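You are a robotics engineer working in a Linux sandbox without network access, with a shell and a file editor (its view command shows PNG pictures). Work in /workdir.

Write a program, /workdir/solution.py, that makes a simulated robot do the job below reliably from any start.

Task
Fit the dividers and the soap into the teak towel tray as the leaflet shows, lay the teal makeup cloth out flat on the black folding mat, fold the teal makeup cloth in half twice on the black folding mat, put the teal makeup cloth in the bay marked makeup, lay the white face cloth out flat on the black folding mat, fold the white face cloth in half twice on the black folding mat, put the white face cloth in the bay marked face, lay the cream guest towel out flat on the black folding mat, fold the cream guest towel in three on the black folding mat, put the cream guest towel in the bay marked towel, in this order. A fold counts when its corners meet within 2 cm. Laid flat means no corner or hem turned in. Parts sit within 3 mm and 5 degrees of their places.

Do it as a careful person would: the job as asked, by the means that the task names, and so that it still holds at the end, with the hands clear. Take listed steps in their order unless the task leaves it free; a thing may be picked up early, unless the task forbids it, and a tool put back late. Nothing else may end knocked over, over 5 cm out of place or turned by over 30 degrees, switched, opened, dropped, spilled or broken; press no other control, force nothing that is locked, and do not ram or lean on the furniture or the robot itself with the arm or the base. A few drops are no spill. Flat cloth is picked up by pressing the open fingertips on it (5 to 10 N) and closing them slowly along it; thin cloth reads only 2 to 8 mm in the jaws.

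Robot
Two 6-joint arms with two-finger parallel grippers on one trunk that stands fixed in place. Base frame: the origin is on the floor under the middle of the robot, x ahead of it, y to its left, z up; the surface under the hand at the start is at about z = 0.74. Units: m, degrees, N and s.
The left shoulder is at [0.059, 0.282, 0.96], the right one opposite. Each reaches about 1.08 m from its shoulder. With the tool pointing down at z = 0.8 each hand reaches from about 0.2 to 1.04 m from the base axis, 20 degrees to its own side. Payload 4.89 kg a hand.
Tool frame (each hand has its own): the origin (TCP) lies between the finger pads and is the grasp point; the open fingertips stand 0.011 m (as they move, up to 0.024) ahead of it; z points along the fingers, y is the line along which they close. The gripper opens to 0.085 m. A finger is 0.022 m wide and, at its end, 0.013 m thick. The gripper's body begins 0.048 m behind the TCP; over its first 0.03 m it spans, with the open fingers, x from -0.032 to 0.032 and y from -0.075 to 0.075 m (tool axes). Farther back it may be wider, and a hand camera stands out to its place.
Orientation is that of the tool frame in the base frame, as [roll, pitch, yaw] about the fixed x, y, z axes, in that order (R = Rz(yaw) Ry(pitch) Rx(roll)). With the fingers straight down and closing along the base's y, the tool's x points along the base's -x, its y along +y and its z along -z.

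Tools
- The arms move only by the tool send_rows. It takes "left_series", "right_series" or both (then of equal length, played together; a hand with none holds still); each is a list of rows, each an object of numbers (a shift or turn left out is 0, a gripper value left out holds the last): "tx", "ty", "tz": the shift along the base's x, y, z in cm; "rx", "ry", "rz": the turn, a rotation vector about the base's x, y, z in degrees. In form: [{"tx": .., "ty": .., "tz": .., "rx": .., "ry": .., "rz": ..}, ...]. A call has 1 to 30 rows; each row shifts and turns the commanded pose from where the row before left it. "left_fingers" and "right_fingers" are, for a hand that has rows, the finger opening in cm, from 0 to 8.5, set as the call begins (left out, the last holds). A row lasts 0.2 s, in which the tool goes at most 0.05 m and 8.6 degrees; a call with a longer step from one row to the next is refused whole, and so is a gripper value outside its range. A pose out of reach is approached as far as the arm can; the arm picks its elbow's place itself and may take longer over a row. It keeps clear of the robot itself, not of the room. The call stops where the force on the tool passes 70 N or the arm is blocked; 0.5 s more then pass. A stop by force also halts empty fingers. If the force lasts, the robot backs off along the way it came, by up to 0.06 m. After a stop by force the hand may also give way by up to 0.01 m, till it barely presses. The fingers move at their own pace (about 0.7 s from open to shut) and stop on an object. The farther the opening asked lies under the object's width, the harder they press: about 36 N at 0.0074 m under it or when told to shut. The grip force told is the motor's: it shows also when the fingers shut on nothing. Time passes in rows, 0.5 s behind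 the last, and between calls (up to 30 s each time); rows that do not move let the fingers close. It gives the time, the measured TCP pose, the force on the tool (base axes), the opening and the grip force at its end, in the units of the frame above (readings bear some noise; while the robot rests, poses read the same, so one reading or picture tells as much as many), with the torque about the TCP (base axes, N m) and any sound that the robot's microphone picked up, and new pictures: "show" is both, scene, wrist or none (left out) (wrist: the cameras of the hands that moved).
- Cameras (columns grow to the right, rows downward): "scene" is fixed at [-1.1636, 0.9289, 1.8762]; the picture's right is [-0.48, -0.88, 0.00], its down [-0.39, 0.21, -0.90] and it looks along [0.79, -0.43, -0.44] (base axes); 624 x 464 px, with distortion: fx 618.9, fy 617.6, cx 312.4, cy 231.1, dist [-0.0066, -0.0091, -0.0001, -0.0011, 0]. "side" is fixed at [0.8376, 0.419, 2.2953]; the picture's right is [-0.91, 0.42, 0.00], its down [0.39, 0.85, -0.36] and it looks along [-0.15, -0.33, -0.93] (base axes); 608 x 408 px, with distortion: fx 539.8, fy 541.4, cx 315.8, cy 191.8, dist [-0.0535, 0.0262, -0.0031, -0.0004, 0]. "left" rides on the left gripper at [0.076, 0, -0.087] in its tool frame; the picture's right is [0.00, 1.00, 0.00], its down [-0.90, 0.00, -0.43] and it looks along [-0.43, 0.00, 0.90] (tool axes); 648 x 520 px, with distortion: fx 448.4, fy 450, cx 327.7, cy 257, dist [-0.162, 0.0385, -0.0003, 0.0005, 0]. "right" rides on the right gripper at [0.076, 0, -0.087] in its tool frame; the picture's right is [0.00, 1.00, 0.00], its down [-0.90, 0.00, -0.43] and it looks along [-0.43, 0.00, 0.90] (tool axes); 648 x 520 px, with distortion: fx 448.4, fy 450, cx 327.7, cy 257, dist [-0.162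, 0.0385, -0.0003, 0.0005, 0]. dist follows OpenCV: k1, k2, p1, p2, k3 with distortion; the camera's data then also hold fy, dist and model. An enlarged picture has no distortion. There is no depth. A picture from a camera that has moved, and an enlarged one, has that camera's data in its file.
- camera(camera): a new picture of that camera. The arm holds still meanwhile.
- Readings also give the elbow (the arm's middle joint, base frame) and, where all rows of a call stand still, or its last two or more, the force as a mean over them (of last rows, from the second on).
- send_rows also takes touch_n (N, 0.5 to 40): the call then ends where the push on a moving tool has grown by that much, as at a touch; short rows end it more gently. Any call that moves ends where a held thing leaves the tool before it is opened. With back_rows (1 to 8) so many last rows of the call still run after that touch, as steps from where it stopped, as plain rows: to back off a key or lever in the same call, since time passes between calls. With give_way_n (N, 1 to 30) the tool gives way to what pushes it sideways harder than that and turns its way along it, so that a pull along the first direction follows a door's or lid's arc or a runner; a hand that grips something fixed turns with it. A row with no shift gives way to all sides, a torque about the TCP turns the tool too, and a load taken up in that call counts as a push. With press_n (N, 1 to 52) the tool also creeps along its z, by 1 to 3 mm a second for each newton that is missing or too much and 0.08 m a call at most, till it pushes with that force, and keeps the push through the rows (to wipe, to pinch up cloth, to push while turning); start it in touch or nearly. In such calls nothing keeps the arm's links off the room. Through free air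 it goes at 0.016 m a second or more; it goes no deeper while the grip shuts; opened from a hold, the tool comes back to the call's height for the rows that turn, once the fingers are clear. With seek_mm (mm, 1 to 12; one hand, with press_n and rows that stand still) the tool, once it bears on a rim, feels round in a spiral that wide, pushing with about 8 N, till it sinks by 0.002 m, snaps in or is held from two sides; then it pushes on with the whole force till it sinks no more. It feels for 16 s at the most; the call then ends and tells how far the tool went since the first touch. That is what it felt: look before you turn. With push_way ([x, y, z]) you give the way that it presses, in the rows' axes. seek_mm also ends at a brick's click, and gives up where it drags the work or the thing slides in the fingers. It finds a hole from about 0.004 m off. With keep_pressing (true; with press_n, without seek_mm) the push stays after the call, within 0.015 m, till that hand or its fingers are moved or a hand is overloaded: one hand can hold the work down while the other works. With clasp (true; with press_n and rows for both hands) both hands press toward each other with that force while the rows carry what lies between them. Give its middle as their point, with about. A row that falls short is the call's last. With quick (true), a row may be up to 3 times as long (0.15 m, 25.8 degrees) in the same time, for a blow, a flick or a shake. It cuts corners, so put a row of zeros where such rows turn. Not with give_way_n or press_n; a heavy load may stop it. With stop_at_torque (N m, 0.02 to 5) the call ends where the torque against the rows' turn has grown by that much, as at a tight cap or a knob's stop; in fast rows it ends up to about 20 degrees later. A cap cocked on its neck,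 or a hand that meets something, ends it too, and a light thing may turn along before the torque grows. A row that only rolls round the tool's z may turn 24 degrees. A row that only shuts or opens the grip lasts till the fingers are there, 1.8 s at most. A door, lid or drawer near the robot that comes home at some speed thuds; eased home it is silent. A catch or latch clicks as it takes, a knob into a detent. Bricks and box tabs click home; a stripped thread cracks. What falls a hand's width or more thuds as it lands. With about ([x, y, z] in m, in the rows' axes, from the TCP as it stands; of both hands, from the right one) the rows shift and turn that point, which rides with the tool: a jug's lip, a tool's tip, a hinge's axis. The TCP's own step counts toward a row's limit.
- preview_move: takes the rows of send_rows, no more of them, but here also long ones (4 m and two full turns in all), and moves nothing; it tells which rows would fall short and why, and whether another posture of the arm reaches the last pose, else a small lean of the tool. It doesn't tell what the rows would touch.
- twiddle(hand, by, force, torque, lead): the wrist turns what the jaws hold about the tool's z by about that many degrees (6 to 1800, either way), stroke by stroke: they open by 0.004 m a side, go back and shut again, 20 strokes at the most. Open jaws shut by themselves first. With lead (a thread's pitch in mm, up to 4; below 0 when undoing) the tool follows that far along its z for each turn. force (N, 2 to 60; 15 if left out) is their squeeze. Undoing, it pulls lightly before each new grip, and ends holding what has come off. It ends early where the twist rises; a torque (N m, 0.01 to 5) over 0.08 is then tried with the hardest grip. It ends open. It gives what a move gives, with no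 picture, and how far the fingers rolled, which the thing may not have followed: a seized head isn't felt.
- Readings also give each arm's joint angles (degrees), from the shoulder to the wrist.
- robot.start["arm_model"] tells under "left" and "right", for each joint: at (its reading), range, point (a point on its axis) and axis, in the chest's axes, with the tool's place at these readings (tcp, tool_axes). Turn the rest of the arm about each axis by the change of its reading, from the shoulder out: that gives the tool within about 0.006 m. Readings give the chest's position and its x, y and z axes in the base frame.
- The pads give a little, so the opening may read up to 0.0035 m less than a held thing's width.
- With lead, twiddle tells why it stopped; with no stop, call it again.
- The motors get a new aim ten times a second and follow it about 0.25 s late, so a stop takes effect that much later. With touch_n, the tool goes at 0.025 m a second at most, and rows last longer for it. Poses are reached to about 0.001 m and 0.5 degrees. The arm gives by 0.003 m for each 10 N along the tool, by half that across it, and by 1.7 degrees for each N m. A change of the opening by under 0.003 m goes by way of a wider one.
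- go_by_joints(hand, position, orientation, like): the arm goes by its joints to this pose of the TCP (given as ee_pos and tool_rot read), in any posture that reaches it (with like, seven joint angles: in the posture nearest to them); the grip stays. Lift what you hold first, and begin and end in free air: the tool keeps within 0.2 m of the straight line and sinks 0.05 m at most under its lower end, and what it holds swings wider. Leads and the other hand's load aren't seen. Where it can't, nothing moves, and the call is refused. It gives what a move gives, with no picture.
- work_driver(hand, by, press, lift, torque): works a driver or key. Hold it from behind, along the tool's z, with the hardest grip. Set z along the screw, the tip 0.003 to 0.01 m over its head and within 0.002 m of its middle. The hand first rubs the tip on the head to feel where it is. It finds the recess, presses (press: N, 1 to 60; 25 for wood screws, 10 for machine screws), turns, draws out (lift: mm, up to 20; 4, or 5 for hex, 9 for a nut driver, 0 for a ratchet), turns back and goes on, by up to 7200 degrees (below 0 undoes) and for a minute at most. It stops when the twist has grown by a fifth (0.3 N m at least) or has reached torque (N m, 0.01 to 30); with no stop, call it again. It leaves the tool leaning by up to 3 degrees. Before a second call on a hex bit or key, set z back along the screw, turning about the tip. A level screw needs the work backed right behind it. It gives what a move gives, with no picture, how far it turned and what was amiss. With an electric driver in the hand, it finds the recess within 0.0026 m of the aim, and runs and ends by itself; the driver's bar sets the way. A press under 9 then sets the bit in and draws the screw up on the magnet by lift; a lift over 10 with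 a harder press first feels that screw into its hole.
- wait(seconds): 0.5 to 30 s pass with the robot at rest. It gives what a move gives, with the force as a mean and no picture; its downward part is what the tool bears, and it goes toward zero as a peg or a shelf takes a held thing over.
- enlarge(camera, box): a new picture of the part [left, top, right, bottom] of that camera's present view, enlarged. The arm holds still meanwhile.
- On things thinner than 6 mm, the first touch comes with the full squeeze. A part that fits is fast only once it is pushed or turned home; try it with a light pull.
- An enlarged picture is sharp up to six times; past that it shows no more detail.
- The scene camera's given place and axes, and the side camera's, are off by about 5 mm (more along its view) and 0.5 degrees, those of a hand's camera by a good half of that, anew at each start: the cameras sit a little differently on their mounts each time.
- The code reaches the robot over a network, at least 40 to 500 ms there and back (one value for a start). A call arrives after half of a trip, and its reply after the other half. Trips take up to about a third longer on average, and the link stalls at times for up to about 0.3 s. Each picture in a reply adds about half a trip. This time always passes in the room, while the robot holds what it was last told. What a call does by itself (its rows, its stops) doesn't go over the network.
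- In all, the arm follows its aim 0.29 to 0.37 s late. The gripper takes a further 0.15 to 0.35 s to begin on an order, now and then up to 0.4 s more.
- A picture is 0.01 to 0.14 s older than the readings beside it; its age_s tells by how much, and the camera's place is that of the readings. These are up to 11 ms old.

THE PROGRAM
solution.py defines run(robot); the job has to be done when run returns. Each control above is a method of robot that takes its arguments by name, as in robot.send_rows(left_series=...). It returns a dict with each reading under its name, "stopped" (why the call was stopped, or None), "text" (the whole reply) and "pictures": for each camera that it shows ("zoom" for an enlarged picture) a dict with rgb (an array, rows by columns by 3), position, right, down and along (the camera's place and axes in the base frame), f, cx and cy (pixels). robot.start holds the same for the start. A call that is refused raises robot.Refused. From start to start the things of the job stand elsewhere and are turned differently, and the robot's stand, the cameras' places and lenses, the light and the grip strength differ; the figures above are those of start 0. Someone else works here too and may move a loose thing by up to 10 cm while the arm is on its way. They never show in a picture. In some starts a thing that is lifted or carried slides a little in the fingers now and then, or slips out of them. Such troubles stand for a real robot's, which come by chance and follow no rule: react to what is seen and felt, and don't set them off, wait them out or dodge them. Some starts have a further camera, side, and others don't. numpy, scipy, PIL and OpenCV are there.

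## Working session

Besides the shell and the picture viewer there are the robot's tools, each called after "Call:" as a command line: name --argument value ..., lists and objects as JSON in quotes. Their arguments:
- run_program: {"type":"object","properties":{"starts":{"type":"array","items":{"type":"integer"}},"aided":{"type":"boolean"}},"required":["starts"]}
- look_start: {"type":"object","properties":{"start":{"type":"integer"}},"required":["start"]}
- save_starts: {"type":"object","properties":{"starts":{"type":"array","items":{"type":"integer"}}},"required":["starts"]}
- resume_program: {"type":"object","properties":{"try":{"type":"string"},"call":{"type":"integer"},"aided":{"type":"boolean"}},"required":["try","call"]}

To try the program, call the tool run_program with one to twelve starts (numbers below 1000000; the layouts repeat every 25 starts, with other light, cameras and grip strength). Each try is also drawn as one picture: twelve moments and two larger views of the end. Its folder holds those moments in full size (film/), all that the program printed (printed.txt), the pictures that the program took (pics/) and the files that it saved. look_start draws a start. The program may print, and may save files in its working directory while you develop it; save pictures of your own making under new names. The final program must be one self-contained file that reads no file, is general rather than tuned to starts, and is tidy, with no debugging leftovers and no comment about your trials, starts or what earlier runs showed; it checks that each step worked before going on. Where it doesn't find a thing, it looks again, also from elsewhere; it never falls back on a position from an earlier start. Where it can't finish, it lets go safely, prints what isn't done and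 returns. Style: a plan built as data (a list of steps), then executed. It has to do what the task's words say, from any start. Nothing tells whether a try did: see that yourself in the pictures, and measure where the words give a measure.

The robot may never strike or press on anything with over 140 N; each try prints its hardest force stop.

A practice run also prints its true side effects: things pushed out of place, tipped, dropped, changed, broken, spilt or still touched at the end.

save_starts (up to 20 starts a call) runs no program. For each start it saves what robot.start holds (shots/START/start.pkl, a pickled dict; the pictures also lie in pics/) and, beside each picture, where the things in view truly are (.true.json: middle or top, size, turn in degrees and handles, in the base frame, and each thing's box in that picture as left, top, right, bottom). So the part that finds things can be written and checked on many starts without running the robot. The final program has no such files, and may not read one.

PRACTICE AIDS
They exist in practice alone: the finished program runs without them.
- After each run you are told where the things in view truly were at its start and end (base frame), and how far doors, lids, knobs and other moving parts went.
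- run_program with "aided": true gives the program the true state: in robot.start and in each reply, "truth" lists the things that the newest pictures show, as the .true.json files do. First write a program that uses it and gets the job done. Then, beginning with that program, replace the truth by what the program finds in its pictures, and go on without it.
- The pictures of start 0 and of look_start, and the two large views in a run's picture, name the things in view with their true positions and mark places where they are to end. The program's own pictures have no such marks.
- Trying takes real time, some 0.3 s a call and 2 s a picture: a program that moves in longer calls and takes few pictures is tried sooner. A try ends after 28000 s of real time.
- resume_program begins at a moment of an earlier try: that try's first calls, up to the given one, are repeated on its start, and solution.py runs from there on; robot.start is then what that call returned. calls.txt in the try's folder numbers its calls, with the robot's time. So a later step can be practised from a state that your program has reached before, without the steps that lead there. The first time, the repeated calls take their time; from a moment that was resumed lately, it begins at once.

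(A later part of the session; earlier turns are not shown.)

```bash
cd /workdir/dev; cat p5_cloth.py
```

```text
# ---------------------------------------------------------------- cloths

X, Y = np.eye(2)
PRESS = 7                                    # push of the open fingertips on cloth (N)
BEYOND = 0.004                               # how far outside a hem the outer fingertip comes down
HELD = 0.0013                                # the jaws read less than this when they are empty
dice = np.random.default_rng(0)
V = {}


class Cloth:
    """A cloth's colour test and size, and the middle and half sizes of its bay in the tray."""

    def __init__(self, name, colour, size, bay, bay_half):
        self.name, self.colour, self.size = name, colour, np.array(size)
        self.bay, self.bay_half = bay, np.array(bay_half)
        self.place = None


TEAL = Cloth("teal makeup cloth", is_teal, (0.25, 0.25), (0.091, 0.076), (0.088, 0.079))
WHITE = Cloth("white face cloth", is_white, (0.25, 0.25), (-0.091, 0.076), (0.088, 0.079))
CREAM = Cloth("cream guest towel", is_cream, (0.25, 0.325), (0.031, -0.082), (0.148, 0.073))


class Hem:
    """A straight stretch of outline that begins at a square corner; the cloth lies to its left."""

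    def __init__(self, start, end, whole, worth):
        self.start, self.end, self.whole, self.worth = start, end, whole, worth
        self.length = np.linalg.norm(end - start)
        self.along = unit(end - start)
        self.inward = across(self.along)


def hems_of(blob, cloth):
    corners = corners_of(blob)
    count = len(blob.outline)
    hems = []
    for corner in corners:
        if abs(corner.angle - 90) > 15 or corner.blunt > 0.007 or min(corner.reach) < 25:
            continue
        for step, run in zip((1, -1), corner.reach):
            ends = [c for c in corners if c is not corner and 0 <= run + 6 - (step * (c.index - corner.index)) % count < 45]
            far = max(ends, key=lambda c: (step * (c.index - corner.index)) % count, default=None)
            end = far.point if far else blob.outline[(corner.index + step * (run - 10)) % count]
            length = np.linalg.norm(end - corner.point)
            if not 0.09 < length < cloth.size.max() + 0.02:
                continue
            fits = np.abs(length - cloth.size + 0.008).min() < 0.025
            whole = bool(far) and fits and abs(far.angle - 90) < 25
            worth = length + 0.2 * whole - 0.003 * abs(corner.angle - 90) + 0.0003 * min(min(corner.reach), 100)
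            hems.append(Hem(*(corner.point, end)[::step], whole, worth))
    return sorted(hems, key=lambda hem: -hem.worth)


class Sheet:
    """A patch taken as four-cornered: its axes are those nearest to the base's x and y."""

    def __init__(self, blob):
        self.blob = blob
        frame = blob.rectangle()
        turn = wrap(heading(frame[1] - frame[0]), 90)
        self.marks = [np.argmax(blob.outline @ way(turn + 45 + 90 * k)) for k in range(4)]
        self.corners = far_left, near_left, near_right, far_right = blob.outline[self.marks]
        self.middle = self.corners.mean(0)
        spans = np.array([far_left + far_right - near_left - near_right, far_left + near_left - far_right - near_right]) / 2
        self.size = np.linalg.norm(spans, axis=1)
        self.x, self.y = spans / self.size[:, None]
        self.sides = np.linalg.norm(np.roll(self.corners, -1, 0) - self.corners, axis=1)
        self.diagonals = np.linalg.norm(self.corners[:2] - self.corners[2:], axis=1)

    def dents(self):
        """How far each side bends inward from the line between its corners."""
        outline = self.blob.outline
        return np.array([((np.roll(outline, -a, 0)[:(b - a) % len(outline) + 1] - outline[a])
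                          @ across(unit(outline[b] - outline[a]))).max() for a, b in zip(self.marks, np.roll(self.marks, -1))])

    def is_flat(self, cloth):
        return (self.blob.area > 0.95 * cloth.size.prod() and (self.sides > np.tile(cloth.size, 2) - 0.016).all()
                and (self.diagonals > np.linalg.norm(cloth.size) - 0.02).all() and self.dents().max() < 0.008)


def edge_drop(q):
    """How much lower than the fingertips' middle their edge stands when the hand leans."""
    return 0.011 * np.sin(np.radians(np.linalg.norm(q[4:])))


class Hold:
    """Two hands on one line of cloth; angle is the way from the right hand to the left."""

    def __init__(self, middle, span, angle, twists, toes):
        self.middle, self.span, self.angle, self.twists, self.toes = middle, span, angle, twists, toes

    def poses(self, middle, z, angle, slack=0.0, lean=(0, 0)):
        return {h: pose(middle + SIDE[h] * way(angle) * (self.span - slack) / 2, z, angle + self.twists[h],
                        lean - SIDE[h] * self.toes[h] * way(angle)) for h in HANDS}

    def route(self, stations):
        """Both hands' poses at the grip and at each station, or None if the arms can't pass through them."""
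        both = self.poses(self.middle, MAT, self.angle)
        route = [paired(both, {h: way(q[3]) for h, q in both.items()}, 0.06)]
        for station in stations:
            if route[-1] is None:
                return None
            route.append(paired(self.poses(*station)))
        if route[-1] is None:
            return None
        halfway = [{h: (a[h] + b[h]) / 2 for h in HANDS} for a, b in zip(route, route[1:])]
        if all(arm_gap(both) > 0.008 and all(in_reach(h, both[h], 0.813) for h in HANDS) for both in halfway):
            return route


def best_route(a, b, stations_for, toes=(0, 0)):
    """The least strained way for two hands to take the points a and b and pass through the hold's stations."""
    found = []
    for (right, left), toe in (((a, b), toes), ((b, a), toes[::-1])):
        angle = wrap(heading(left - right) - 90) + 90
        for inward in ((0, 0), (180, 0), (0, 180)) if -20 < angle < 200 else ():
            hold = Hold((a + b) / 2, np.linalg.norm(b - a), angle, {"right": -inward[0], "left": inward[1] - 180},
                        {"right": toe[0], "left": toe[1]})
            route = hold.route(stations_for(hold))
            if route:
                strain = sum(np.linalg.norm(q[4:]) for q in route[0].values()) + abs(angle - 90) / 2 + 0.05 * sum(inward)
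                found.append((strain, hold, route))
                break
    if not found:
        raise Trouble("the two hands can't take the cloth there")
    return min(found, key=lambda option: option[0])[1:]


def tracks(route):
    return {h: [both[h] for both in route] for h in HANDS}


class ClothWork:
    """Lays cloths flat, folds them and puts them in their bays."""

    def __init__(self, arms, eyes, trays):
        self.arms, self.eyes, self.trays = arms, eyes, trays
        self.led = None
        self.crease = X

    @property
    def mat(self):
        return self.eyes.mat

    def lane(self, right, left):
        """A point on the mat within those limits of its middle, towards where both arms reach well."""
        return self.mat + Y * np.clip(0.4 * (0.03 - self.mat[1]), -right, left)

    def look(self, cloth, distance=0.5):
        areas = [self.mat + offset for offset in ((0.08, 0.33), (0.22, 0.08), (0, 0), (0, 0.5), (0.25, 0.45))]
        target = areas.pop(0) if cloth.place is None else cloth.place
        for _ in range(9):
            view = self.eyes.view("left" if target[1] > -0.02 else "right", target, distance)
            chart = Chart(view, target, (0.24, 0.36), MAT + 0.002)
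            room = (chart.xy[..., 1] > self.mat[1] - 0.21) & (chart.xy[..., 0] > self.mat[0] - 0.19)
            blob = next(iter(chart.blobs(cloth.colour(chart) & room, 0.005)), None)
            draw(chart, blob, cloth)
            if blob and blob.whole:
                cloth.place = blob.middle
                return blob
            if not blob and not areas:
                break
            target, distance = blob.middle if blob else areas.pop(0), 0.6
        raise Trouble(f"the {cloth.name} is not in sight")

    # -- taking hold and letting go

    def clears_tray(self, q):
        knuckles = [q[:2] + s * 0.055 * way(q[3] + 90) - 0.05 * np.radians(q[4:]) for s in (1, -1)]
        return min(self.trays.tray.distance(p) for p in knuckles) > 0.025

    def pinch(self, grips, opening, inward=np.zeros(2), tilt=0.0, scoop=False, least=HELD, tries=2):
        """Presses the open fingertips on the cloth and shuts them.

        In a scoop the inner fingertip stays where it is, so that the outer one gathers up every layer of an edge."""
        arms = self.arms
        grips = {h: q + pose((0, 0), edge_drop(q), 0, tilt * inward) for h, q in grips.items()}
        goals = {h: self.eyes.parked(h, *grips.values()) for h in HANDS}
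        goals.update({h: shifted(q, z=0.06) for h, q in grips.items()})
        arms.travel(goals, fingers={h: opening for h in grips})
        for _ in range(tries):
            arms.go({h: shifted(q, z=0.005) for h, q in grips.items()}, speed=0.1)
            arms.stay(grips, 4, press_n=PRESS)
            widths = np.linspace(opening, 0.011, 4)
            for before, width in zip(widths, widths[1:]) if scoop else ():
                arms.go({h: shifted(arms.aim[h], inward * (before - width) / 2) for h in grips}, speed=0.01,
                        press_n=PRESS, fingers={h: width for h in grips})
            arms.stay(grips, 4, press_n=PRESS, fingers={h: 0 for h in grips})
            if min(arms.reading[h + "_grasp_force"] for h in grips) < 20 or max(arms.width(h) for h in grips) > 2 * least:
                arms.go({h: shifted(arms.aim[h], z=0.003) for h in grips}, rest=2)
            note("pinched", opening, [(h, arms.width(h), arms.reading[h + "_grasp_force"], round(np.linalg.norm(q[4:]))) for h, q in grips.items()])
            grips = {h: shifted(q, 0.005 * inward) for h, q in grips.items() if arms.width(h) < least}
            if not grips:
                return
            opening += 0.01
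            arms.go({h: shifted(q, z=0.025) for h, q in grips.items()}, fingers={h: opening for h in grips}, rest=2)
        raise Trouble("the pinch is empty")

    def rise(self, hands, by=0.07):
        self.arms.go({h: leaned(h, shifted(self.arms.aim[h], z=by)) for h in hands})

    def let_go(self, hands, opening=0.035):
        self.arms.stay(hands, fingers={h: opening for h in hands})
        self.rise(hands)

    def brush_out(self, forward, height):
        """Lets go of a hem and strokes it forward with the rear fingertips, so that it unrolls."""
        arms = self.arms
        low = {h: np.r_[q[:2], MAT + height + edge_drop(q), q[3:]] for h, q in arms.aim.items()}
        arms.stay(HANDS, fingers={h: 0.05 for h in HANDS})
        snap("open")
        arms.go({h: [low[h], leaned(h, shifted(low[h], 0.065 * forward))] for h in HANDS}, speed=0.06)
        self.rise(HANDS)

    def slip_out(self, forward, opening=0.02):
        """Lets go of a crease and draws the fingers off it."""
        arms = self.arms
        arms.stay(HANDS, fingers={h: opening for h in HANDS})
        arms.go({h: [leaned(h, shifted(q, 0.022 * forward, 0.014)), leaned(h, shifted(q, 0.025 * forward, 0.07))]
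                 for h, q in arms.aim.items()}, speed=0.1)

    # -- laying flat

    def drag_out(self, cloth, blob):
        """Hangs the cloth from one outlying point and trails it onto the mat, which leaves a corner at its tail."""
        arms = self.arms
        corner = max(corners_of(blob), key=lambda c: np.linalg.norm(c.point - blob.middle) - 0.001 * abs(c.angle - 85)
                     + 0.0005 * min(min(c.reach), 60) - 3 * max(0, np.linalg.norm(c.point - shoulder("left")[:2]) - 0.92)
                     - (self.trays.tray.distance(c.point) < 0.06) + 0.04 * dice.random())
        note("drag_out", corner.point, corner.angle)
        hand = "left"
        q = pose(corner.point + 0.032 * corner.inward, MAT + 0.07, wrap(heading(corner.inward) + 30, 180) - 30)
        self.pinch({hand: shifted(leaned(hand, q, way(q[3])), z=-0.07)}, 0.05, corner.inward, least=0.0016)
        length = np.linalg.norm(cloth.size)
        q = arms.aim[hand]
        along = way(65)
        end = self.lane(0.02, 0.05) + (-0.07, -0.09) + along * (length - 0.03)
        yaw = np.clip(wrap(heading(-along) + q[3] - heading(corner.inward) + 30) - 30, -150, 120)
        start = end - along * (length + 0.02)
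        arms.go({hand: [leaned(hand, pose(q[:2] - (0.04, 0), TABLE + length * 0.8, q[3])),
                        leaned(hand, pose(start, MAT + length, yaw)),
                        leaned(hand, pose(end - 0.06 * along, MAT + 0.04, yaw)),
                        leaned(hand, pose(end, MAT + 0.012, yaw))]})
        cloth.place = self.mat
        self.let_go([hand])

    def plan_spread(self, cloth, hem, opening):
        """How to hang the cloth from two points of a hem and trail it onto the mat, its other face up."""
        drop = cloth.size[np.argmax(np.abs(cloth.size - hem.length))] if hem.whole else 0.9 * np.linalg.norm(cloth.size)
        spare = MAT_HALF[1] - hem.length / 2 - 0.018
        lane = self.lane(min(spare, 0.03 * hem.whole), min(spare, 0.07))
        angle = 90 + (0 if hem.whole else np.clip(1.1 * heading(self.mat), -25, 25))

        def stations(hold):
            hold.forward = f = way(angle - 90) * np.sign(way(hold.angle - 90) @ hem.inward)
            end = lane + f * (drop / 2 - 0.04)
            start = end - f * min(drop + 0.02, drop / 2 + 0.16)
            return [(hold.middle + 0.3 * drop * hem.inward, MAT + 0.7 * drop, hold.angle, 0.008),
                    ((hold.middle + start) / 2, MAT + drop + 0.03, (hold.angle + angle) / 2, 0.008),
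                    (start, MAT + drop + 0.01, angle, 0.003), (end - 0.05 * f, MAT + 0.05, angle, 0.003),
                    (end, MAT + (0.01 if hem.whole and V.get("rel") == "sweep" else 0.028), angle, 0.003)]

        inset = np.clip(0.1 * hem.length, 0.013, 0.024)
        ends = [p + inset * s * hem.along for p, s in ((hem.start, 1), (hem.end, -1))]
        if hem.worth:
            ends = [self.blob.exit(p + 0.02 * hem.inward, -hem.inward) + (opening / 2 - BEYOND) * hem.inward for p in ends]
        hold, route = best_route(*ends, stations)
        if not all(self.clears_tray(q) for q in route[0].values()):
            raise Trouble("the hem lies too near the tray")
        return hold, route

    def spread(self, cloth, hem, opening, hold, route):
        arms = self.arms
        note("spread", hem.start, hem.end, round(hem.length, 3), hem.whole, round(hold.angle), hold.twists, hold.forward, V)
        self.pinch(route[0], opening, hem.inward, 1.5 * bool(hem.worth))
        cloth.place = self.mat
        arms.go(tracks(route[1:4]), rest=3)
        arms.go(tracks(route[4:]), speed=0.16)
        self.led = hold.forward
        if hem.whole and V.get("rel") == "sweep":
            self.brush_out(hold.forward, 0.004)
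        else:
            self.let_go(HANDS, 0.05)

    def unfold(self, cloth, blob, afresh):
        """One move that should leave the cloth flatter; returns its kind."""
        self.blob = blob
        hems = hems_of(blob, cloth)
        for hem in hems:
            hem.worth += 0.05 * dice.random() + 0.15 * (cloth is CREAM and hem.whole and hem.length > 0.29)
            if self.led is not None:
                hem.worth += -0.3 * (hem.inward @ self.led < -0.7) + 0.04 * (hem.whole and hem.inward @ self.led > 0.7)
        hems = [hem for hem in sorted(hems, key=lambda hem: -hem.worth) if hem.worth > 0.1][:4]
        far = max(itertools.combinations([c.point + 0.01 * c.inward for c in corners_of(blob)], 2),
                  key=lambda pair: np.linalg.norm(pair[0] - pair[1]) + 0.03 * dice.random(), default=None)
        if far and np.linalg.norm(far[0] - far[1]) > 0.2 and self.last != "stretch":
            hems.append(Hem(*far, False, None))
        for hem in () if afresh else hems:
            opening = V.get("w", 0.034) if hem.worth else 0.044
            try:
                hold, route = self.plan_spread(cloth, hem, opening)
            except Trouble:
                note("no route", hem.start, hem.end)
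                continue
            self.spread(cloth, hem, opening, hold, route)
            return "whole" if hem.whole else "part" if hem.worth else "stretch"
        self.led = None
        self.drag_out(cloth, blob)
        return "drag"

    def on_mat(self, sheet):
        return (np.abs(sheet.corners - self.mat) < MAT_HALF + 0.008).all()

    def lay_flat(self, cloth, moves=30):
        self.last, self.led, best, stalls = None, None, 0.0, 0
        for _ in range(moves):
            blob = self.look(cloth)
            sheet, spread = Sheet(blob), blob.area / cloth.size.prod()
            note("STATE", self.last, round(spread, 3), 1000 * sheet.sides, 1000 * sheet.diagonals, 1000 * sheet.dents(), 1000 * (sheet.middle - self.mat))
            if sheet.is_flat(cloth) and self.on_mat(sheet):
                return
            if spread > best + 0.04 or spread > 0.8 or self.last == "drag":
                best, stalls = spread, 0
            try:
                self.last = self.unfold(cloth, blob, stalls >= 4 or np.linalg.norm(blob.middle - self.mat) > 0.2)
                stalls += 1
                snap(None, self.last)
            except Trouble as trouble:
                note("TROUBLE", trouble)
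                snap(None, "fail")
                stalls += 0.5
                self.arms.clear_away()
        raise Trouble(f"the {cloth.name} won't lie flat")

    # -- folding

    def fold_at_middle(self, ends, length, forward, goal, opening, toes=(0, 0), least=HELD):
        """Pinches a crease line at both ends, lets the halves hang and lays them down together around the goal."""
        half = length / 2
        end = goal + forward * (half / 2 - 0.015)

        def stations(hold):
            angle = hold.angle + wrap(heading(forward) + 90 - hold.angle, 180)
            return [(hold.middle, MAT + half + 0.02, hold.angle, 0.003),
                    (end - forward * (half + 0.01), MAT + half + 0.015, angle, 0.003),
                    (end - 0.04 * forward, MAT + 0.035, angle, 0.003, -25 * forward),
                    (end, MAT + 0.014, angle, 0.003, -35 * forward)]

        hold, route = best_route(*ends, stations, toes)
        note("middle", round(hold.angle), hold.twists, [q[4:] for q in route[0].values()], [q[4:] for q in route[-1].values()])
        self.pinch(route[0], opening, least=least)
        if any(toes):
            snap("grip")
        self.arms.go(tracks(route[1:3]), speed=0.12, rest=2)
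        if any(toes):
            snap("hang")
        self.arms.go(tracks(route[3:]), speed=0.1)
        self.slip_out(forward)

    def fold_over(self, sheet, open_side, opening):
        """Scoops up both layers of the far end and lays them on the near end."""
        blob, forward, bite = sheet.blob, -sheet.x, opening - BEYOND
        lines = [blob.exit(sheet.middle + 0.1 * sheet.x, s * open_side) - 0.015 * s * open_side for s in (1, -1)]
        edges = [blob.exit(p, sheet.x) for p in lines]
        goals = [blob.exit(blob.exit(sheet.middle - 0.1 * sheet.x, s * open_side) - 0.015 * s * open_side, forward) for s in (1, -1)]
        start, end = np.mean(edges, 0) + bite * forward, np.mean(goals, 0) - (bite + V.get("short", 0)) * forward
        radius = np.linalg.norm(end - start) / 2

        def stations(hold):
            angle = hold.angle + wrap(heading(goals[1] - goals[0]) - hold.angle, 180)
            return [(start + (end - start) * t, MAT + 0.004 + radius * z, hold.angle + t * (angle - hold.angle), 0.002)
                    for t, z in ((0.15, 0.6), (0.48, 0.9), (0.8, 0.6), (1, 0.1))]

        hold, route = best_route(*[p + (opening / 2 - BEYOND) * forward for p in edges], stations, (2, 8))
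        note("over", round(hold.angle), hold.twists, [q[4:] for q in route[0].values()])
        self.pinch(route[0], opening, forward, 2.5, scoop=True)
        snap("grip")
        self.arms.go(tracks(route[1:3]), speed=0.1)
        snap("hang")
        self.arms.go(tracks(route[3:]), speed=0.1)
        self.brush_out(forward, V.get("height", 0.007))
        self.crease = sheet.x

    def fold_twice(self, cloth):
        sheet = Sheet(self.look(cloth))
        side = 1 if self.mat[1] < 0.03 else -1
        far_left, near_left, near_right, far_right = sheet.corners
        shift = -side * sheet.y * V.get("offset", 0) / 2
        ends = [(far_left + far_right) / 2 - 0.022 * sheet.x + shift, (near_left + near_right) / 2 + 0.022 * sheet.x + shift]
        self.fold_at_middle(ends, sheet.size[1], side * Y, self.lane(0.03, 0.06), 0.042)
        snap(None, "fold1")
        sheet = Sheet(self.look(cloth, 0.36))
        note("ONCE", 1000 * sheet.sides, 1000 * sheet.diagonals, 1000 * sheet.dents(), 1000 * (sheet.middle - self.mat))
        open_side = -side * sheet.y
        if V.get("second") == "middle":
            ends = [sheet.blob.exit(sheet.middle, s * open_side) - inset * s * open_side for s, inset in ((1, V["inset"]), (-1, 0.014))]
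            self.fold_at_middle(ends, sheet.size[0], -X, self.lane(0.06, 0.06) + 0.02 * X, V["w2"], (V["toe"], 4))
            self.crease = -X
        else:
            self.fold_over(sheet, open_side, V["w2"])
        snap(None, "fold2")
        sheet = Sheet(self.look(cloth, 0.3))
        note("TWICE", 1000 * sheet.sides, 1000 * sheet.diagonals, 1000 * sheet.dents(), 1000 * (sheet.middle - self.mat))
        snap("inspect", sheet.middle, -self.crease + open_side)

    def fold_in_three(self, cloth):
        """Lifts the line a third of the way along and lays it on the far end, so that the towel lies in a Z."""
        arms = self.arms
        sheet = Sheet(self.look(cloth))
        third = sheet.size[1] / 3
        f = sheet.y * (1 if self.mat[1] < 0.03 else -1)
        line = sheet.middle - f * third / 2
        crease = line + f * third

        def stations(hold):
            return [(line + f * third * 0.3, MAT + third * 0.7, hold.angle, 0.003),
                    (crease - f * 0.005, MAT + third - 0.008, hold.angle, 0.003),
                    (crease + f * (third - 0.015) * 0.7, MAT + third * 0.6, hold.angle, 0.003),
                    (crease + f * (third - 0.02), MAT + 0.018, hold.angle, 0.003, -25 * f)]

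        hold, route = best_route(*[sheet.blob.exit(line, s * sheet.x) - 0.022 * s * sheet.x for s in (1, -1)], stations)
        note("three", hold.angle, hold.twists, [q[4:] for q in route[0].values()])
        self.pinch(route[0], 0.042)
        arms.go(tracks(route[1:3]), speed=0.1, rest=2)
        arms.go(tracks(route[3:]), speed=0.1)
        self.slip_out(f)
        self.crease = -X
        cloth.place = crease + f * third / 2
        snap(None, "fold3")
        sheet = Sheet(self.look(cloth, 0.36))
        note("THREE", 1000 * sheet.sides, 1000 * sheet.diagonals, 1000 * sheet.dents(), 1000 * (sheet.middle - self.mat))
        snap("inspect", sheet.middle - 0.08 * X, -X)

    # -- putting away

    def stow(self, cloth):
        """Scoops up one end of the folded cloth, carries it hanging and trails it into its bay."""
        arms, hand, opening = self.arms, "right", V["w3"]
        self.trays.find_tray()
        tray = self.trays.tray
        sheet = Sheet(self.look(cloth, 0.4))
        inward = -sheet.x * np.sign(sheet.x @ self.crease)
        edge = sheet.blob.exit(sheet.middle, -inward)
        length, bite = sheet.size[0], opening - BEYOND
        hang = length - bite
        q = pose(edge + (opening / 2 - BEYOND) * inward, MAT + 0.06, heading(sheet.x) + 90)
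        self.pinch({hand: shifted(leaned(hand, q, way(q[3])), z=-0.06)}, opening, inward, V["tilt3"], scoop=True)
        snap("grip3")
        f = way(tray.yaw) * np.sign(inward[0]) * (1 if V["flip"] else -1)
        bay, yaw, high = tray.at(*cloth.bay), tray.yaw + 90, TRAY_RIM + hang + 0.03
        over = bay - f * (length / 2 - 0.05)
        arms.go({hand: [leaned(hand, p) for p in (pose(q[:2] + 0.4 * hang * inward, MAT + 0.7 * hang, q[3]),
                                                  pose(q[:2] + 0.6 * hang * inward, high, q[3]))]}, speed=0.12)
        snap("hang3")
        arms.go({hand: [leaned(hand, p) for p in (pose((q[:2] + over) / 2, high, yaw), pose(over, high, yaw))]}, speed=0.16, rest=2)
        end = bay + f * (length / 2 - bite + (0 if V["flip"] else 0.004))
        arms.go({hand: [leaned(hand, p) for p in (pose(over, TRAY_FLOOR + hang + 0.022, yaw),
                                                  pose(bay - f * (length / 2 + 0.008), TRAY_FLOOR + hang + 0.012, yaw),
                                                  pose(end - 0.035 * f, TRAY_FLOOR + 0.035, yaw),
                                                  pose(end, TRAY_FLOOR + V["low"], yaw))]}, speed=0.08)
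        snap("laid3")
        self.let_go([hand], 0.04)
        snap("bay", bay, cloth)
```

```bash
cd /workdir/dev; cat p4_parts.py; cat dbg.py; cat ../tools/crop.py ../tools/states.sh
```

```text
# ---------------------------------------------------------------- the tray and its parts

TRAY_HALF = np.array([0.187, 0.163])
TRAY_FLOOR, TRAY_RIM = 0.746, 0.792
GREEN_ON_WHITE = (-1, 0, 0)


class Part:
    """A part's size, and its place and turn in the tray as the leaflet shows them."""

    def __init__(self, name, size, seat, turn):
        self.name, self.seat, self.turn = name, seat, turn
        self.length, self.width, self.height = size
        self.place = None

    def last_seen(self, tray):
        return tray.at(*self.usual) if self.place is None else self.place

    def free_holds(self, box):
        return self.holds


class Divider(Part):
    depth, play, push, usual = 0.021, 0.012, 12, (0.26, 0.03)

    def __init__(self, name, length, seat, turn, ribbed):
        super().__init__(name, (length, 0.006, 0.046), seat, turn)
        self.ribbed = ribbed
        self.holds = [(along, twist, 0.006) for along in ((-0.023, 0.023, -0.06, 0.06) if ribbed else (0, -0.02, 0.02))
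                      for twist in (0, 180)]

    def spot(self, view, around, tray):
        chart = Chart(view, around, (0.2, 0.32), TABLE + 0.026, 0.002)
        outside = ~chart.box(tray.middle, TRAY_HALF + 0.01, tray.yaw)
        score, middle, yaw = best_place(chart, ringed(is_wood(chart), (self.length / 2, 0.003), 0.012),
                                        np.arange(0, 180, 0.7 / self.length), outside)
        return score, Box(middle, yaw, (self.length / 2, self.width / 2), TABLE + 0.003, TABLE + 0.003 + self.height)

    def close_look(self, box):
        return box.middle, 0.2 + 0.4 * self.length, wrap(box.yaw + 90, 180)

    def measure(self, box, view):
        stands = [Box(box.middle, box.yaw, box.half, z, z + self.height) for z in (TABLE, TABLE + 0.0045)]
        box = min((b.fit([view], WOOD_ON_BLUE, (0.014, 0.006, 0.004, 0.004)) for b in stands),
                  key=lambda b: np.minimum(np.abs(b.gaps), 2).mean())
        if self.ribbed:
            woodness = []
            for side in (1, -1):
                z = box.foot if side * (view.place[:2] - box.middle) @ way(box.yaw + 90) > 0.003 else box.top - 0.004
                ribs = [[[*box.at(along, side * 0.0065), z] for along in (-0.006, -0.005, 0.005, 0.006)]]
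                woodness.append((view.sample(np.array(ribs))[0] @ (0, 1, -1)).mean())
            note("ribs", woodness)
            box.yaw += 180 * (woodness[1] > woodness[0])
        return box


class Soap(Part):
    depth, play, push, usual, ribbed = 0.023, 0.013, 6, (0.2, 0.3), False
    holds = [(0, 90, 0.072), (0, -90, 0.072), (0, 0, 0.046), (0, 180, 0.046)]

    def spot(self, view, around, tray, half=(0.24, 0.32), z=TABLE):
        chart = Chart(view, around, half, z + self.height, 0.0015)
        green = ndimage.binary_closing((chart.red < 0) & (chart.blue < -0.14), iterations=2)
        score, middle, yaw = best_place(chart, [(green, (0.036, 0.008), 0), (is_pale(chart), (0.034, 0.02), (1, 0.012))],
                                        range(0, 180, 5))
        return score, Box(middle, yaw, (0.036, 0.0098), z + self.height, z + self.height)

    def close_look(self, box):
        return box.middle, 0.26, 0

    def measure(self, box, view):
        score, box = self.spot(view, box.middle, None, (0.15, 0.15), box.top - self.height)
        box.fit([view], GREEN_ON_WHITE, (0.003, 0.002))
        box.support *= score > 0.75
        return box


LONG = Divider("long divider", 0.357, (0, -0.006), 0, True)
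SHORT = Divider("short divider", 0.157, (0, 0.076), 90, False)
SOAP = Soap("soap", (0.072, 0.046, 0.03), (-0.150, -0.096), 90)


class Grip:
    """How a hand holds a part: turned how far against it, how far off its middle and leaning how far along the pads."""

    def __init__(self, part, hand, along, twist, width, lean):
        self.part, self.hand, self.along, self.twist, self.width, self.lean = part, hand, along, twist, width, lean
        self.depth = part.depth

    def pose(self, middle, top, yaw, tilt=0.0, askew=0.0):
        """The hand's pose for a place of the part's top; tilt lifts its front end, askew leans across the pads."""
        tool = wrap(yaw + self.twist)
        z = top - self.depth + self.along * np.radians(tilt)
        xy = middle + (self.along + self.depth * np.radians(tilt)) * way(tool)
        return pose(xy, z, tool, (self.lean + tilt) * way(tool) + askew * way(tool + 90))

    def correct(self, meant, reached):
        miss = reached - meant
        self.along += miss[:2] @ way(meant[3])
        self.lean += miss[4:] @ way(meant[3])
        self.depth -= miss[2]

    def reaches(self, *place, **lean):
        q = self.pose(*place, **lean)
        return in_reach(self.hand, q, 0.811) and in_reach(self.hand, shifted(q, z=0.025), 0.813)


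class TrayWork:
    """Fits the dividers and the soap into the tray."""

    def __init__(self, arms, eyes):
        self.arms, self.eyes = arms, eyes
        self.tray = None

    def find_tray(self):
        target = self.eyes.mat + (0.04, -0.38) if self.tray is None else self.tray.middle
        for distance in (0.5, 0.6, 0.5, 0.6):
            view = self.eyes.view("right", target, distance, 0, TRAY_RIM)
            chart = Chart(view, target, (0.34, 0.36), TRAY_RIM, 0.003)
            score, middle, yaw = best_place(chart, ringed(is_wood(chart), TRAY_HALF), range(-21, 22, 3))
            tray = Box(middle, yaw, TRAY_HALF, TABLE, TRAY_RIM).fit([view], WOOD_ON_BLUE)
            note("tray", score, tray.middle, tray.yaw, tray.support)
            if score > 0.6 and tray.support > 0.6 and np.linalg.norm(tray.middle - target) < 0.03:
                self.tray = tray
                return
            target = middle
        raise Trouble("the tray is not in sight")

    def find(self, part):
        """Searches the table for the part, then measures it from close by."""
        areas = [self.tray.at(0.26, 0.03), self.eyes.mat + (0.2, -0.08), self.eyes.mat, self.tray.at(0.2, -0.25)]
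        for around in sorted(areas, key=lambda a: np.linalg.norm(a - part.last_seen(self.tray))):
            hand = "right" if around[1] < 0.1 else "left"
            score, box = part.spot(self.eyes.view(hand, around, 0.52), around, self.tray)
            note("spot", part.name, score, box.middle, box.yaw)
            if score > 0.8:
                box = part.measure(box, self.eyes.view(hand, *part.close_look(box), box.top))
                note("found", part.name, box.middle, box.yaw, box.top, box.support)
                if box.support > 0.4:
                    return box
        raise Trouble(f"the {part.name} is not in sight")

    def goal(self, part, grip):
        """The part's middle, top and turn when it is home; a part without ribs may go in either way round."""
        turns = [self.tray.yaw + part.turn + half for half in ((0,) if part.ribbed else (0, 180))]
        yaw = min(turns, key=lambda turn: abs(wrap(turn + grip.twist + 10 * SIDE[grip.hand])))
        return self.tray.at(*part.seat), TRAY_FLOOR + part.height, yaw

    def choose_grip(self, part, box):
        """The plainest grip in reach, how far askew it must begin, and whether it also serves in the tray."""
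        options = [(2.5 * abs(askew) + 0.4 * abs(lean) + 80 * abs(hold[0]) + 40 * (hold[2] < part.holds[0][2])
                    + abs(wrap(box.yaw + hold[1] - 15)) / 30 + 3 * (hand == "left"), Grip(part, hand, *hold, lean), askew)
                   for hand in HANDS for hold in part.free_holds(box) for lean in range(-20, 21, 4)
                   for askew in range(-12, 13, 2)]
        best = None
        for cost, grip, askew in sorted(options, key=lambda option: option[0]):
            if best and cost > best[0] + 12:
                break
            if grip.reaches(box.middle, box.top, box.yaw, askew=askew):
                middle, top, yaw = self.goal(part, grip)
                if grip.width == part.holds[0][2] and grip.reaches(middle, top + 0.05, yaw):
                    return grip, askew, True
                best = best or (cost, grip, askew)
        if not best:
            raise Trouble(f"the {part.name} is out of reach")
        return best[1], best[2], False

    def pick_up(self, part, box, grip, askew):
        arms, hand = self.arms, grip.hand
        q = grip.pose(box.middle, box.top, box.yaw, askew=askew)
        parked = self.eyes.parked(OTHER[hand], box.middle, self.tray.at(*part.seat))
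        arms.travel({hand: leaned(hand, shifted(q, z=0.09)), OTHER[hand]: parked}, fingers={hand: WIDE})
        now = part.measure(box, self.eyes.take(hand))
        note("hover", now.middle, now.yaw, now.support)
        if now.support < 0.3 or np.linalg.norm(now.middle - box.middle) > 0.006:
            raise Trouble(f"the {part.name} has moved")
        axis = rotation_of(q).apply([0, 0, 1])
        arms.go({hand: shifted(q, -0.03 * axis[:2], -0.03 * axis[2])}, fingers={hand: min(WIDE, grip.width + part.play)}, rest=2)
        if arms.go({hand: q}, speed=0.03, touch_n=5):
            raise Trouble(f"the fingers met something beside the {part.name}")
        arms.stay([hand], fingers={hand: 0})
        self.check_hold(part, grip)
        note("grasped", 1000 * (arms.measured(hand) - q)[:3], (arms.measured(hand) - q)[3:])
        grip.correct(q, arms.measured(hand))
        arms.go({hand: shifted(arms.measured(hand), z=0.025)}, speed=0.04)

    def check_hold(self, part, grip):
        if not -0.0045 < self.arms.width(grip.hand) - grip.width < 0.003:
            raise Trouble(f"the {part.name} is not between the fingers")

    def carry(self, part, grip, middle, yaw):
        """Takes the held part to just above a place, high enough to pass over the tray and the rack."""
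        hand = grip.hand
        end = grip.pose(middle, TRAY_RIM + 0.018 + part.height, yaw)
        start = self.arms.aim[hand].copy()
        start[2] = end[2]
        self.arms.go({hand: [leaned(hand, start, length=0.811), leaned(hand, (start + end) / 2, length=0.811), end]}, speed=0.16)
        self.check_hold(part, grip)

    def let_go(self, grip):
        arms, hand = self.arms, grip.hand
        arms.stay([hand], fingers={hand: min(WIDE, grip.width + grip.part.play * 0.7)})
        arms.go({hand: shifted(arms.aim[hand], z=0.035)}, speed=0.08)

    def set_down(self, part, grip):
        """Stands the held part on the mat, from where it can be taken afresh."""
        yaw = min((90, -90), key=lambda turn: abs(wrap(turn + grip.twist + 10 * SIDE[grip.hand])))
        self.carry(part, grip, self.eyes.mat, yaw)
        q = grip.pose(self.eyes.mat, MAT + part.height, yaw)
        self.arms.go({grip.hand: shifted(q, z=0.02)})
        self.arms.go({grip.hand: shifted(q, z=-0.012)}, speed=0.03, touch_n=6)
        self.let_go(grip)
        part.place = self.eyes.mat

    def insert(self, part, grip):
        """Lowers the held part home. A divider goes in by one end first, which is then set against its wall."""
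        arms, hand = self.arms, grip.hand
        middle, top, yaw = self.goal(part, grip)
        home = grip.pose(middle, top, yaw)
        if isinstance(part, Divider):
            end = np.sign(way(home[3]) @ way(self.tray.yaw + 135))
            tilt = -end * np.degrees(0.018 / part.length)
            nudge = 0.0025 * end * way(home[3])
            entered = grip.pose(middle - part.height * np.radians(tilt) * way(home[3]), TRAY_RIM + part.height, yaw, tilt)
            arms.settle(hand, shifted(entered, -nudge, 0.014))
            if arms.go({hand: shifted(entered, -nudge)}, speed=0.025, touch_n=6):
                raise Trouble(f"the {part.name}'s end missed its slot")
            note("entered", 1000 * (arms.measured(hand) - arms.aim[hand])[:3], (arms.measured(hand) - arms.aim[hand])[3:])
            path = [shifted(entered, nudge), shifted(entered, nudge * 1.01), shifted(home, nudge, 0.032),
                    shifted(home, 0.7 * nudge, -0.01)]
        else:
            arms.go({hand: shifted(home, z=0.028)}, speed=0.1)
            arms.settle(hand, shifted(home, z=0.026))
            path = shifted(home, z=-0.008)
        arms.go({hand: path}, speed=0.025, touch_n=part.push)
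        short = arms.aim[hand][2] - home[2]
        note("inserted", part.name, 1000 * (arms.aim[hand] - home)[:3], (arms.aim[hand] - home)[3:])
        if short > 0.01:
            raise Trouble(f"the {part.name} did not go down")

    def press_home(self, part, hand):
        """Presses the part down with shut fingers and tells by their height whether it is seated."""
        arms = self.arms
        q = pose(self.tray.at(*part.seat), TRAY_FLOOR + part.height, arms.aim[hand][3], arms.aim[hand][4:] * 0)
        arms.go({hand: shifted(q, z=0.012)}, speed=0.06, fingers={hand: 0}, rest=3)
        arms.go({hand: shifted(q, z=-0.006)}, speed=0.025, touch_n=10)
        proud = arms.aim[hand][2] - q[2]
        note("pressed", part.name, proud, arms.force(hand))
        arms.go({hand: shifted(q, z=0.05)})
        return abs(proud) < 0.003

    def soap_in_pocket(self):
        """The soap as it lies in its pocket, seen in one picture with the tray's corner, and its miss."""
        view = self.eyes.view("right", self.tray.at(*SOAP.seat) + (0.01, 0), 0.27, 0, TRAY_RIM)
        self.tray.fit([view], WOOD_ON_BLUE)
        seat, top = self.tray.at(*SOAP.seat), TRAY_FLOOR + SOAP.height
        box = SOAP.measure(Box(seat, 0, (0, 0), top, top), view)
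        note("pocket", 1000 * (box.middle - seat), wrap(box.yaw - self.tray.yaw - SOAP.turn, 180), box.support, self.tray.support)
        return box

    def fit(self, part):
        self.find_tray()
        for _ in range(3):
            box = self.find(part)
            grip, askew, direct = self.choose_grip(part, box)
            note("grip", grip.hand, grip.along, grip.twist, grip.lean, askew, direct)
            self.pick_up(part, box, grip, askew)
            if direct:
                break
            self.set_down(part, grip)
        else:
            raise Trouble(f"no grip on the {part.name} will serve in the tray")
        try:
            middle, _, yaw = self.goal(part, grip)
            self.carry(part, grip, middle, yaw)
            self.insert(part, grip)
        except Trouble:
            self.check_hold(part, grip)
            self.set_down(part, grip)
            raise
        self.let_go(grip)
        if isinstance(part, Divider) and not self.press_home(part, grip.hand):
            raise Trouble(f"the {part.name} is not seated")
        if part is SOAP:
            self.soap_in_pocket()
"""dev-only logging and pictures"""
import time, pickle, os, sys, numpy as np, cv2, json
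from PIL import Image
def build(parts=None):
    import glob
    src=''.join(open(f).read() for f in sorted(glob.glob('/workdir/dev/p[0-9]*_*.py')))
    return src
def load(f):
    if f.endswith('.pkl'): return pickle.load(open(f,'rb'))
    p=json.load(open(f[:-4]+'.json')); p={k:(np.array(v) if isinstance(v,list) else v) for k,v in p.items()}
    p['rgb']=np.array(Image.open(f).convert('RGB')); return p
def chart_rgb(c):
    g=c.light+4.7; im=np.exp(np.stack([g+c.red-0.16,g,g+c.blue+0.16],-1)); im[~c.seen]=0
    return np.ascontiguousarray(np.clip(im,0,255).astype(np.uint8))
def px(c,xy): return tuple(int(v) for v in np.round((np.asarray(xy)[:2]-c.origin)/c.cell)[::-1])
class Spy:
    def __init__(s,robot):
        s._r=robot; s.start=robot.start; s.Refused=robot.Refused; s.n=0; s.f=open('log.txt','w'); s.truth={}; s.k=0; s.t=0
        s._t(robot.start); s.t0=time.time()
    def _t(s,r):
        for t in r.get('truth') or []: s.truth[t['name']]=t
    def say(s,*a):
        with np.printoptions(precision=3,suppress=True,linewidth=200): print('#',*a,file=s.f,flush=True)
    def save(s,im,tag):
        s.k+=1; Image.fromarray(im).save(f'd{s.k:03d}_c{s.n}_{tag}.jpg',quality=88)
    def __getattr__(s,name):
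        def f(**k):
            t=time.time(); r=getattr(s._r,name)(**k); s.n+=1; s._t(r)
            if 'time_s' in r and 'left_ee_pos' in r:
                s.t=r['time_s']
                hs=[h for h in('left','right') if h+'_series' in k or k.get('hand')==h]
                note=' '.join(l for l in r['text'].split('\n') if not l.startswith(('time_s','left','right','chest','head')))
                if 'as much as was asked' in note: note='TOUCH'
                o={a:b for a,b in k.items() if 'series' not in a}
                print(s.n,f"t={r['time_s']} ({time.time()-t:.0f})",len(k.get('left_series',k.get('right_series',[]))),o or '',*[f"{h[0].upper()} {r[h+'_ee_pos']} {[round(v) for v in r[h+'_tool_rot']]} F{r[h+'_force']} w{r[h+'_grip_width']} g{r[h+'_grasp_force']}".replace(', ',',') for h in hs],note[:300],file=s.f,flush=True)
            else: print(s.n,name,k if name!='preview_move' else r['text'],file=s.f,flush=True)
            return r
        return f
TAG=['v']
def hook(core,spy):
    core.note=spy.say
    def draw(c,b,cloth=None,marks=(),tag=None):
        spy.save(render(core,c,b,cloth,marks),tag or TAG[0])
    core.draw=draw
def render(core,c,b,cloth=None,marks=()):
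    im=chart_rgb(c)
    if b is not None:
        cv2.polylines(im,[np.array([px(c,p) for p in b.outline])],True,(255,0,0),1)
        if cloth is not None:
            for k in core.corners_of(b):
                cv2.putText(im,f'{k.angle:.0f}',px(c,k.point),0,0.5,(255,255,0),1)
            for h in core.hems_of(b,cloth)[:1]: cv2.line(im,px(c,h.start),px(c,h.end),(0,255,0) if h.whole else (0,128,255),2)
    for m in marks: cv2.circle(im,px(c,m),4,(255,0,255),-1)
    return im

def guarded(spy,f):
    import traceback
    try: f()
    except Exception as e:
        spy.say('EXC',traceback.format_exc()); print('EXC',repr(e)[:200])
def keep(name,views):
    pickle.dump([(v.rgb,v.told,v.place,v.axes,v.focal,v.centre,v.dist) for v in views],open(name+'.pkl','wb'))
def views(core,f):
    out=[]
    for rgb,told,place,axes,focal,centre,dist in pickle.load(open(f,'rb')):
        v=core.View(dict(rgb=rgb,position=place,right=axes[0],down=axes[1],along=axes[2],f=focal[0],fy=focal[1],cx=centre[0],cy=centre[1],dist=dist)); out.append(v)
    return out
def layout():
    return int(os.getcwd().split('start')[-1].split('_')[0])
def count():
    n=int(open('/tmp/counter').read()); open('/tmp/counter','w').write(str(n+1)); return n
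def snaps(core,spy,a,e):
    def scene(tag,p,half=0.14):
        c=spy.start['pictures']['scene']; d=np.asarray(p)-c['position']; z=d@c['along']
        u,v=c['cx']+c['f']*(d@c['right'])/z,c['cy']+c['f']*(d@c['down'])/z; r=max(c['f']*half/z,20); H,W=c['rgb'].shape[:2]
        box=[int(max(0,u-r)),int(max(0,v-r*0.8)),int(min(W,u+r)),int(min(H,v+r*0.8))]
        try: spy.save(spy.enlarge(camera='scene',box=box)['pictures']['zoom']['rgb'],'Z'+tag)
        except Exception as x: spy.say('nozoom',repr(x)[:80])
    def snap(tag,*args):
        if tag is None: TAG[0]=args[0]; return
        if os.environ.get('FAKE'): return
        if tag=='inspect':
            mid,d=args; h='left' if mid[1]>0 else 'right'
            try: spy.save(e.view(h,mid,0.27,float(np.clip(core.heading(-d),-135,135)),core.MAT,52).rgb,'inspect')
            except core.Trouble as x: spy.say('noinspect',x)
        elif tag=='bay':
            bay,cloth=args; v=e.view('right',bay,0.36,0,core.TRAY_FLOOR); c=core.Chart(v,bay,(0.24,0.36),core.TRAY_FLOOR+0.004)
            b=c.blobs(cloth.colour(c)&c.box(bay,cloth.bay_half+0.01),0.003); spy.save(render(core,c,b[0] if b else None),'bay')
        else:
            hs=['right'] if tag.endswith('3') else ['left','right']
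            if tag=='open' and TAG[0]!='fold1': return
            scene(tag,np.mean([a.aim[h][:3] for h in hs],0)-(0,0,0.03 if 'hang' in tag else 0),0.17 if tag=='hang3' else 0.13)
            h=hs[0] if len(hs)==1 else 'right' if e.mat[1]<0.03 else 'left'
            if 'grip' not in tag: spy.save(spy.camera(camera=h)['pictures'][h]['rgb'],'W'+tag)
    core.snap=snap
import sys,glob,os,re
from PIL import Image, ImageDraw
# crop.py RUNPREFIX regex scale cols x0 y0 x1 y1 [starts...]: cropped pictures, packed (ROWS=1: a row per start)
pre,rx,sc,mc=sys.argv[1],sys.argv[2],float(sys.argv[3]),int(sys.argv[4]); box=tuple(map(int,sys.argv[5:9])); st=sys.argv[9:]
S=lambda d:d.split('start')[-1].split('_')[0]
ds=[d for d in sorted(glob.glob(f'/workdir/runs/{pre}_*'),key=lambda d:int(S(d))) if not st or S(d) in st]
rows=[[(d,f) for f in sorted(glob.glob(d+'/d*.jpg')) if re.search(rx,os.path.basename(f))] for d in ds]
if not os.environ.get('ROWS'): rows=[sum(rows,[])]
rows=[r[i:i+mc] for r in rows for i in range(0,len(r),mc)]
w,h=int((box[2]-box[0])*sc),int((box[3]-box[1])*sc)
W=Image.new('RGB',(w*max(map(len,rows)),h*len(rows)))
for r,row in enumerate(rows):
    for i,(d,f) in enumerate(row):
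        m=Image.open(f).convert('RGB').crop(box).resize((w,h),Image.LANCZOS); b=os.path.basename(f)[:-4].split('_')
        ImageDraw.Draw(m).text((3,3),f"s{S(d)} {int(b[0][1:])} "+'_'.join(b[2:]),fill=(255,255,0)); W.paste(m,(i*w,r*h))
W.save(os.environ.get('OUT','/workdir/v/a.png')); print(W.size)
#!/bin/bash
for d in $(ls -d /workdir/runs/$1_* | sort -t t -k4 -n); do echo "== ${d##*_}"; grep -E '^# (STATE|TROUBLE|CLOTH)' $d/log.txt | awk '{ if ($2=="STATE") printf "%s:%d ", substr($3,1,1),$4*100; else if ($2=="CLOTH") printf "\n%s: ", $3; else printf "[%s %s %s] ", $3,$(NF-1),$NF}'; echo; done
```

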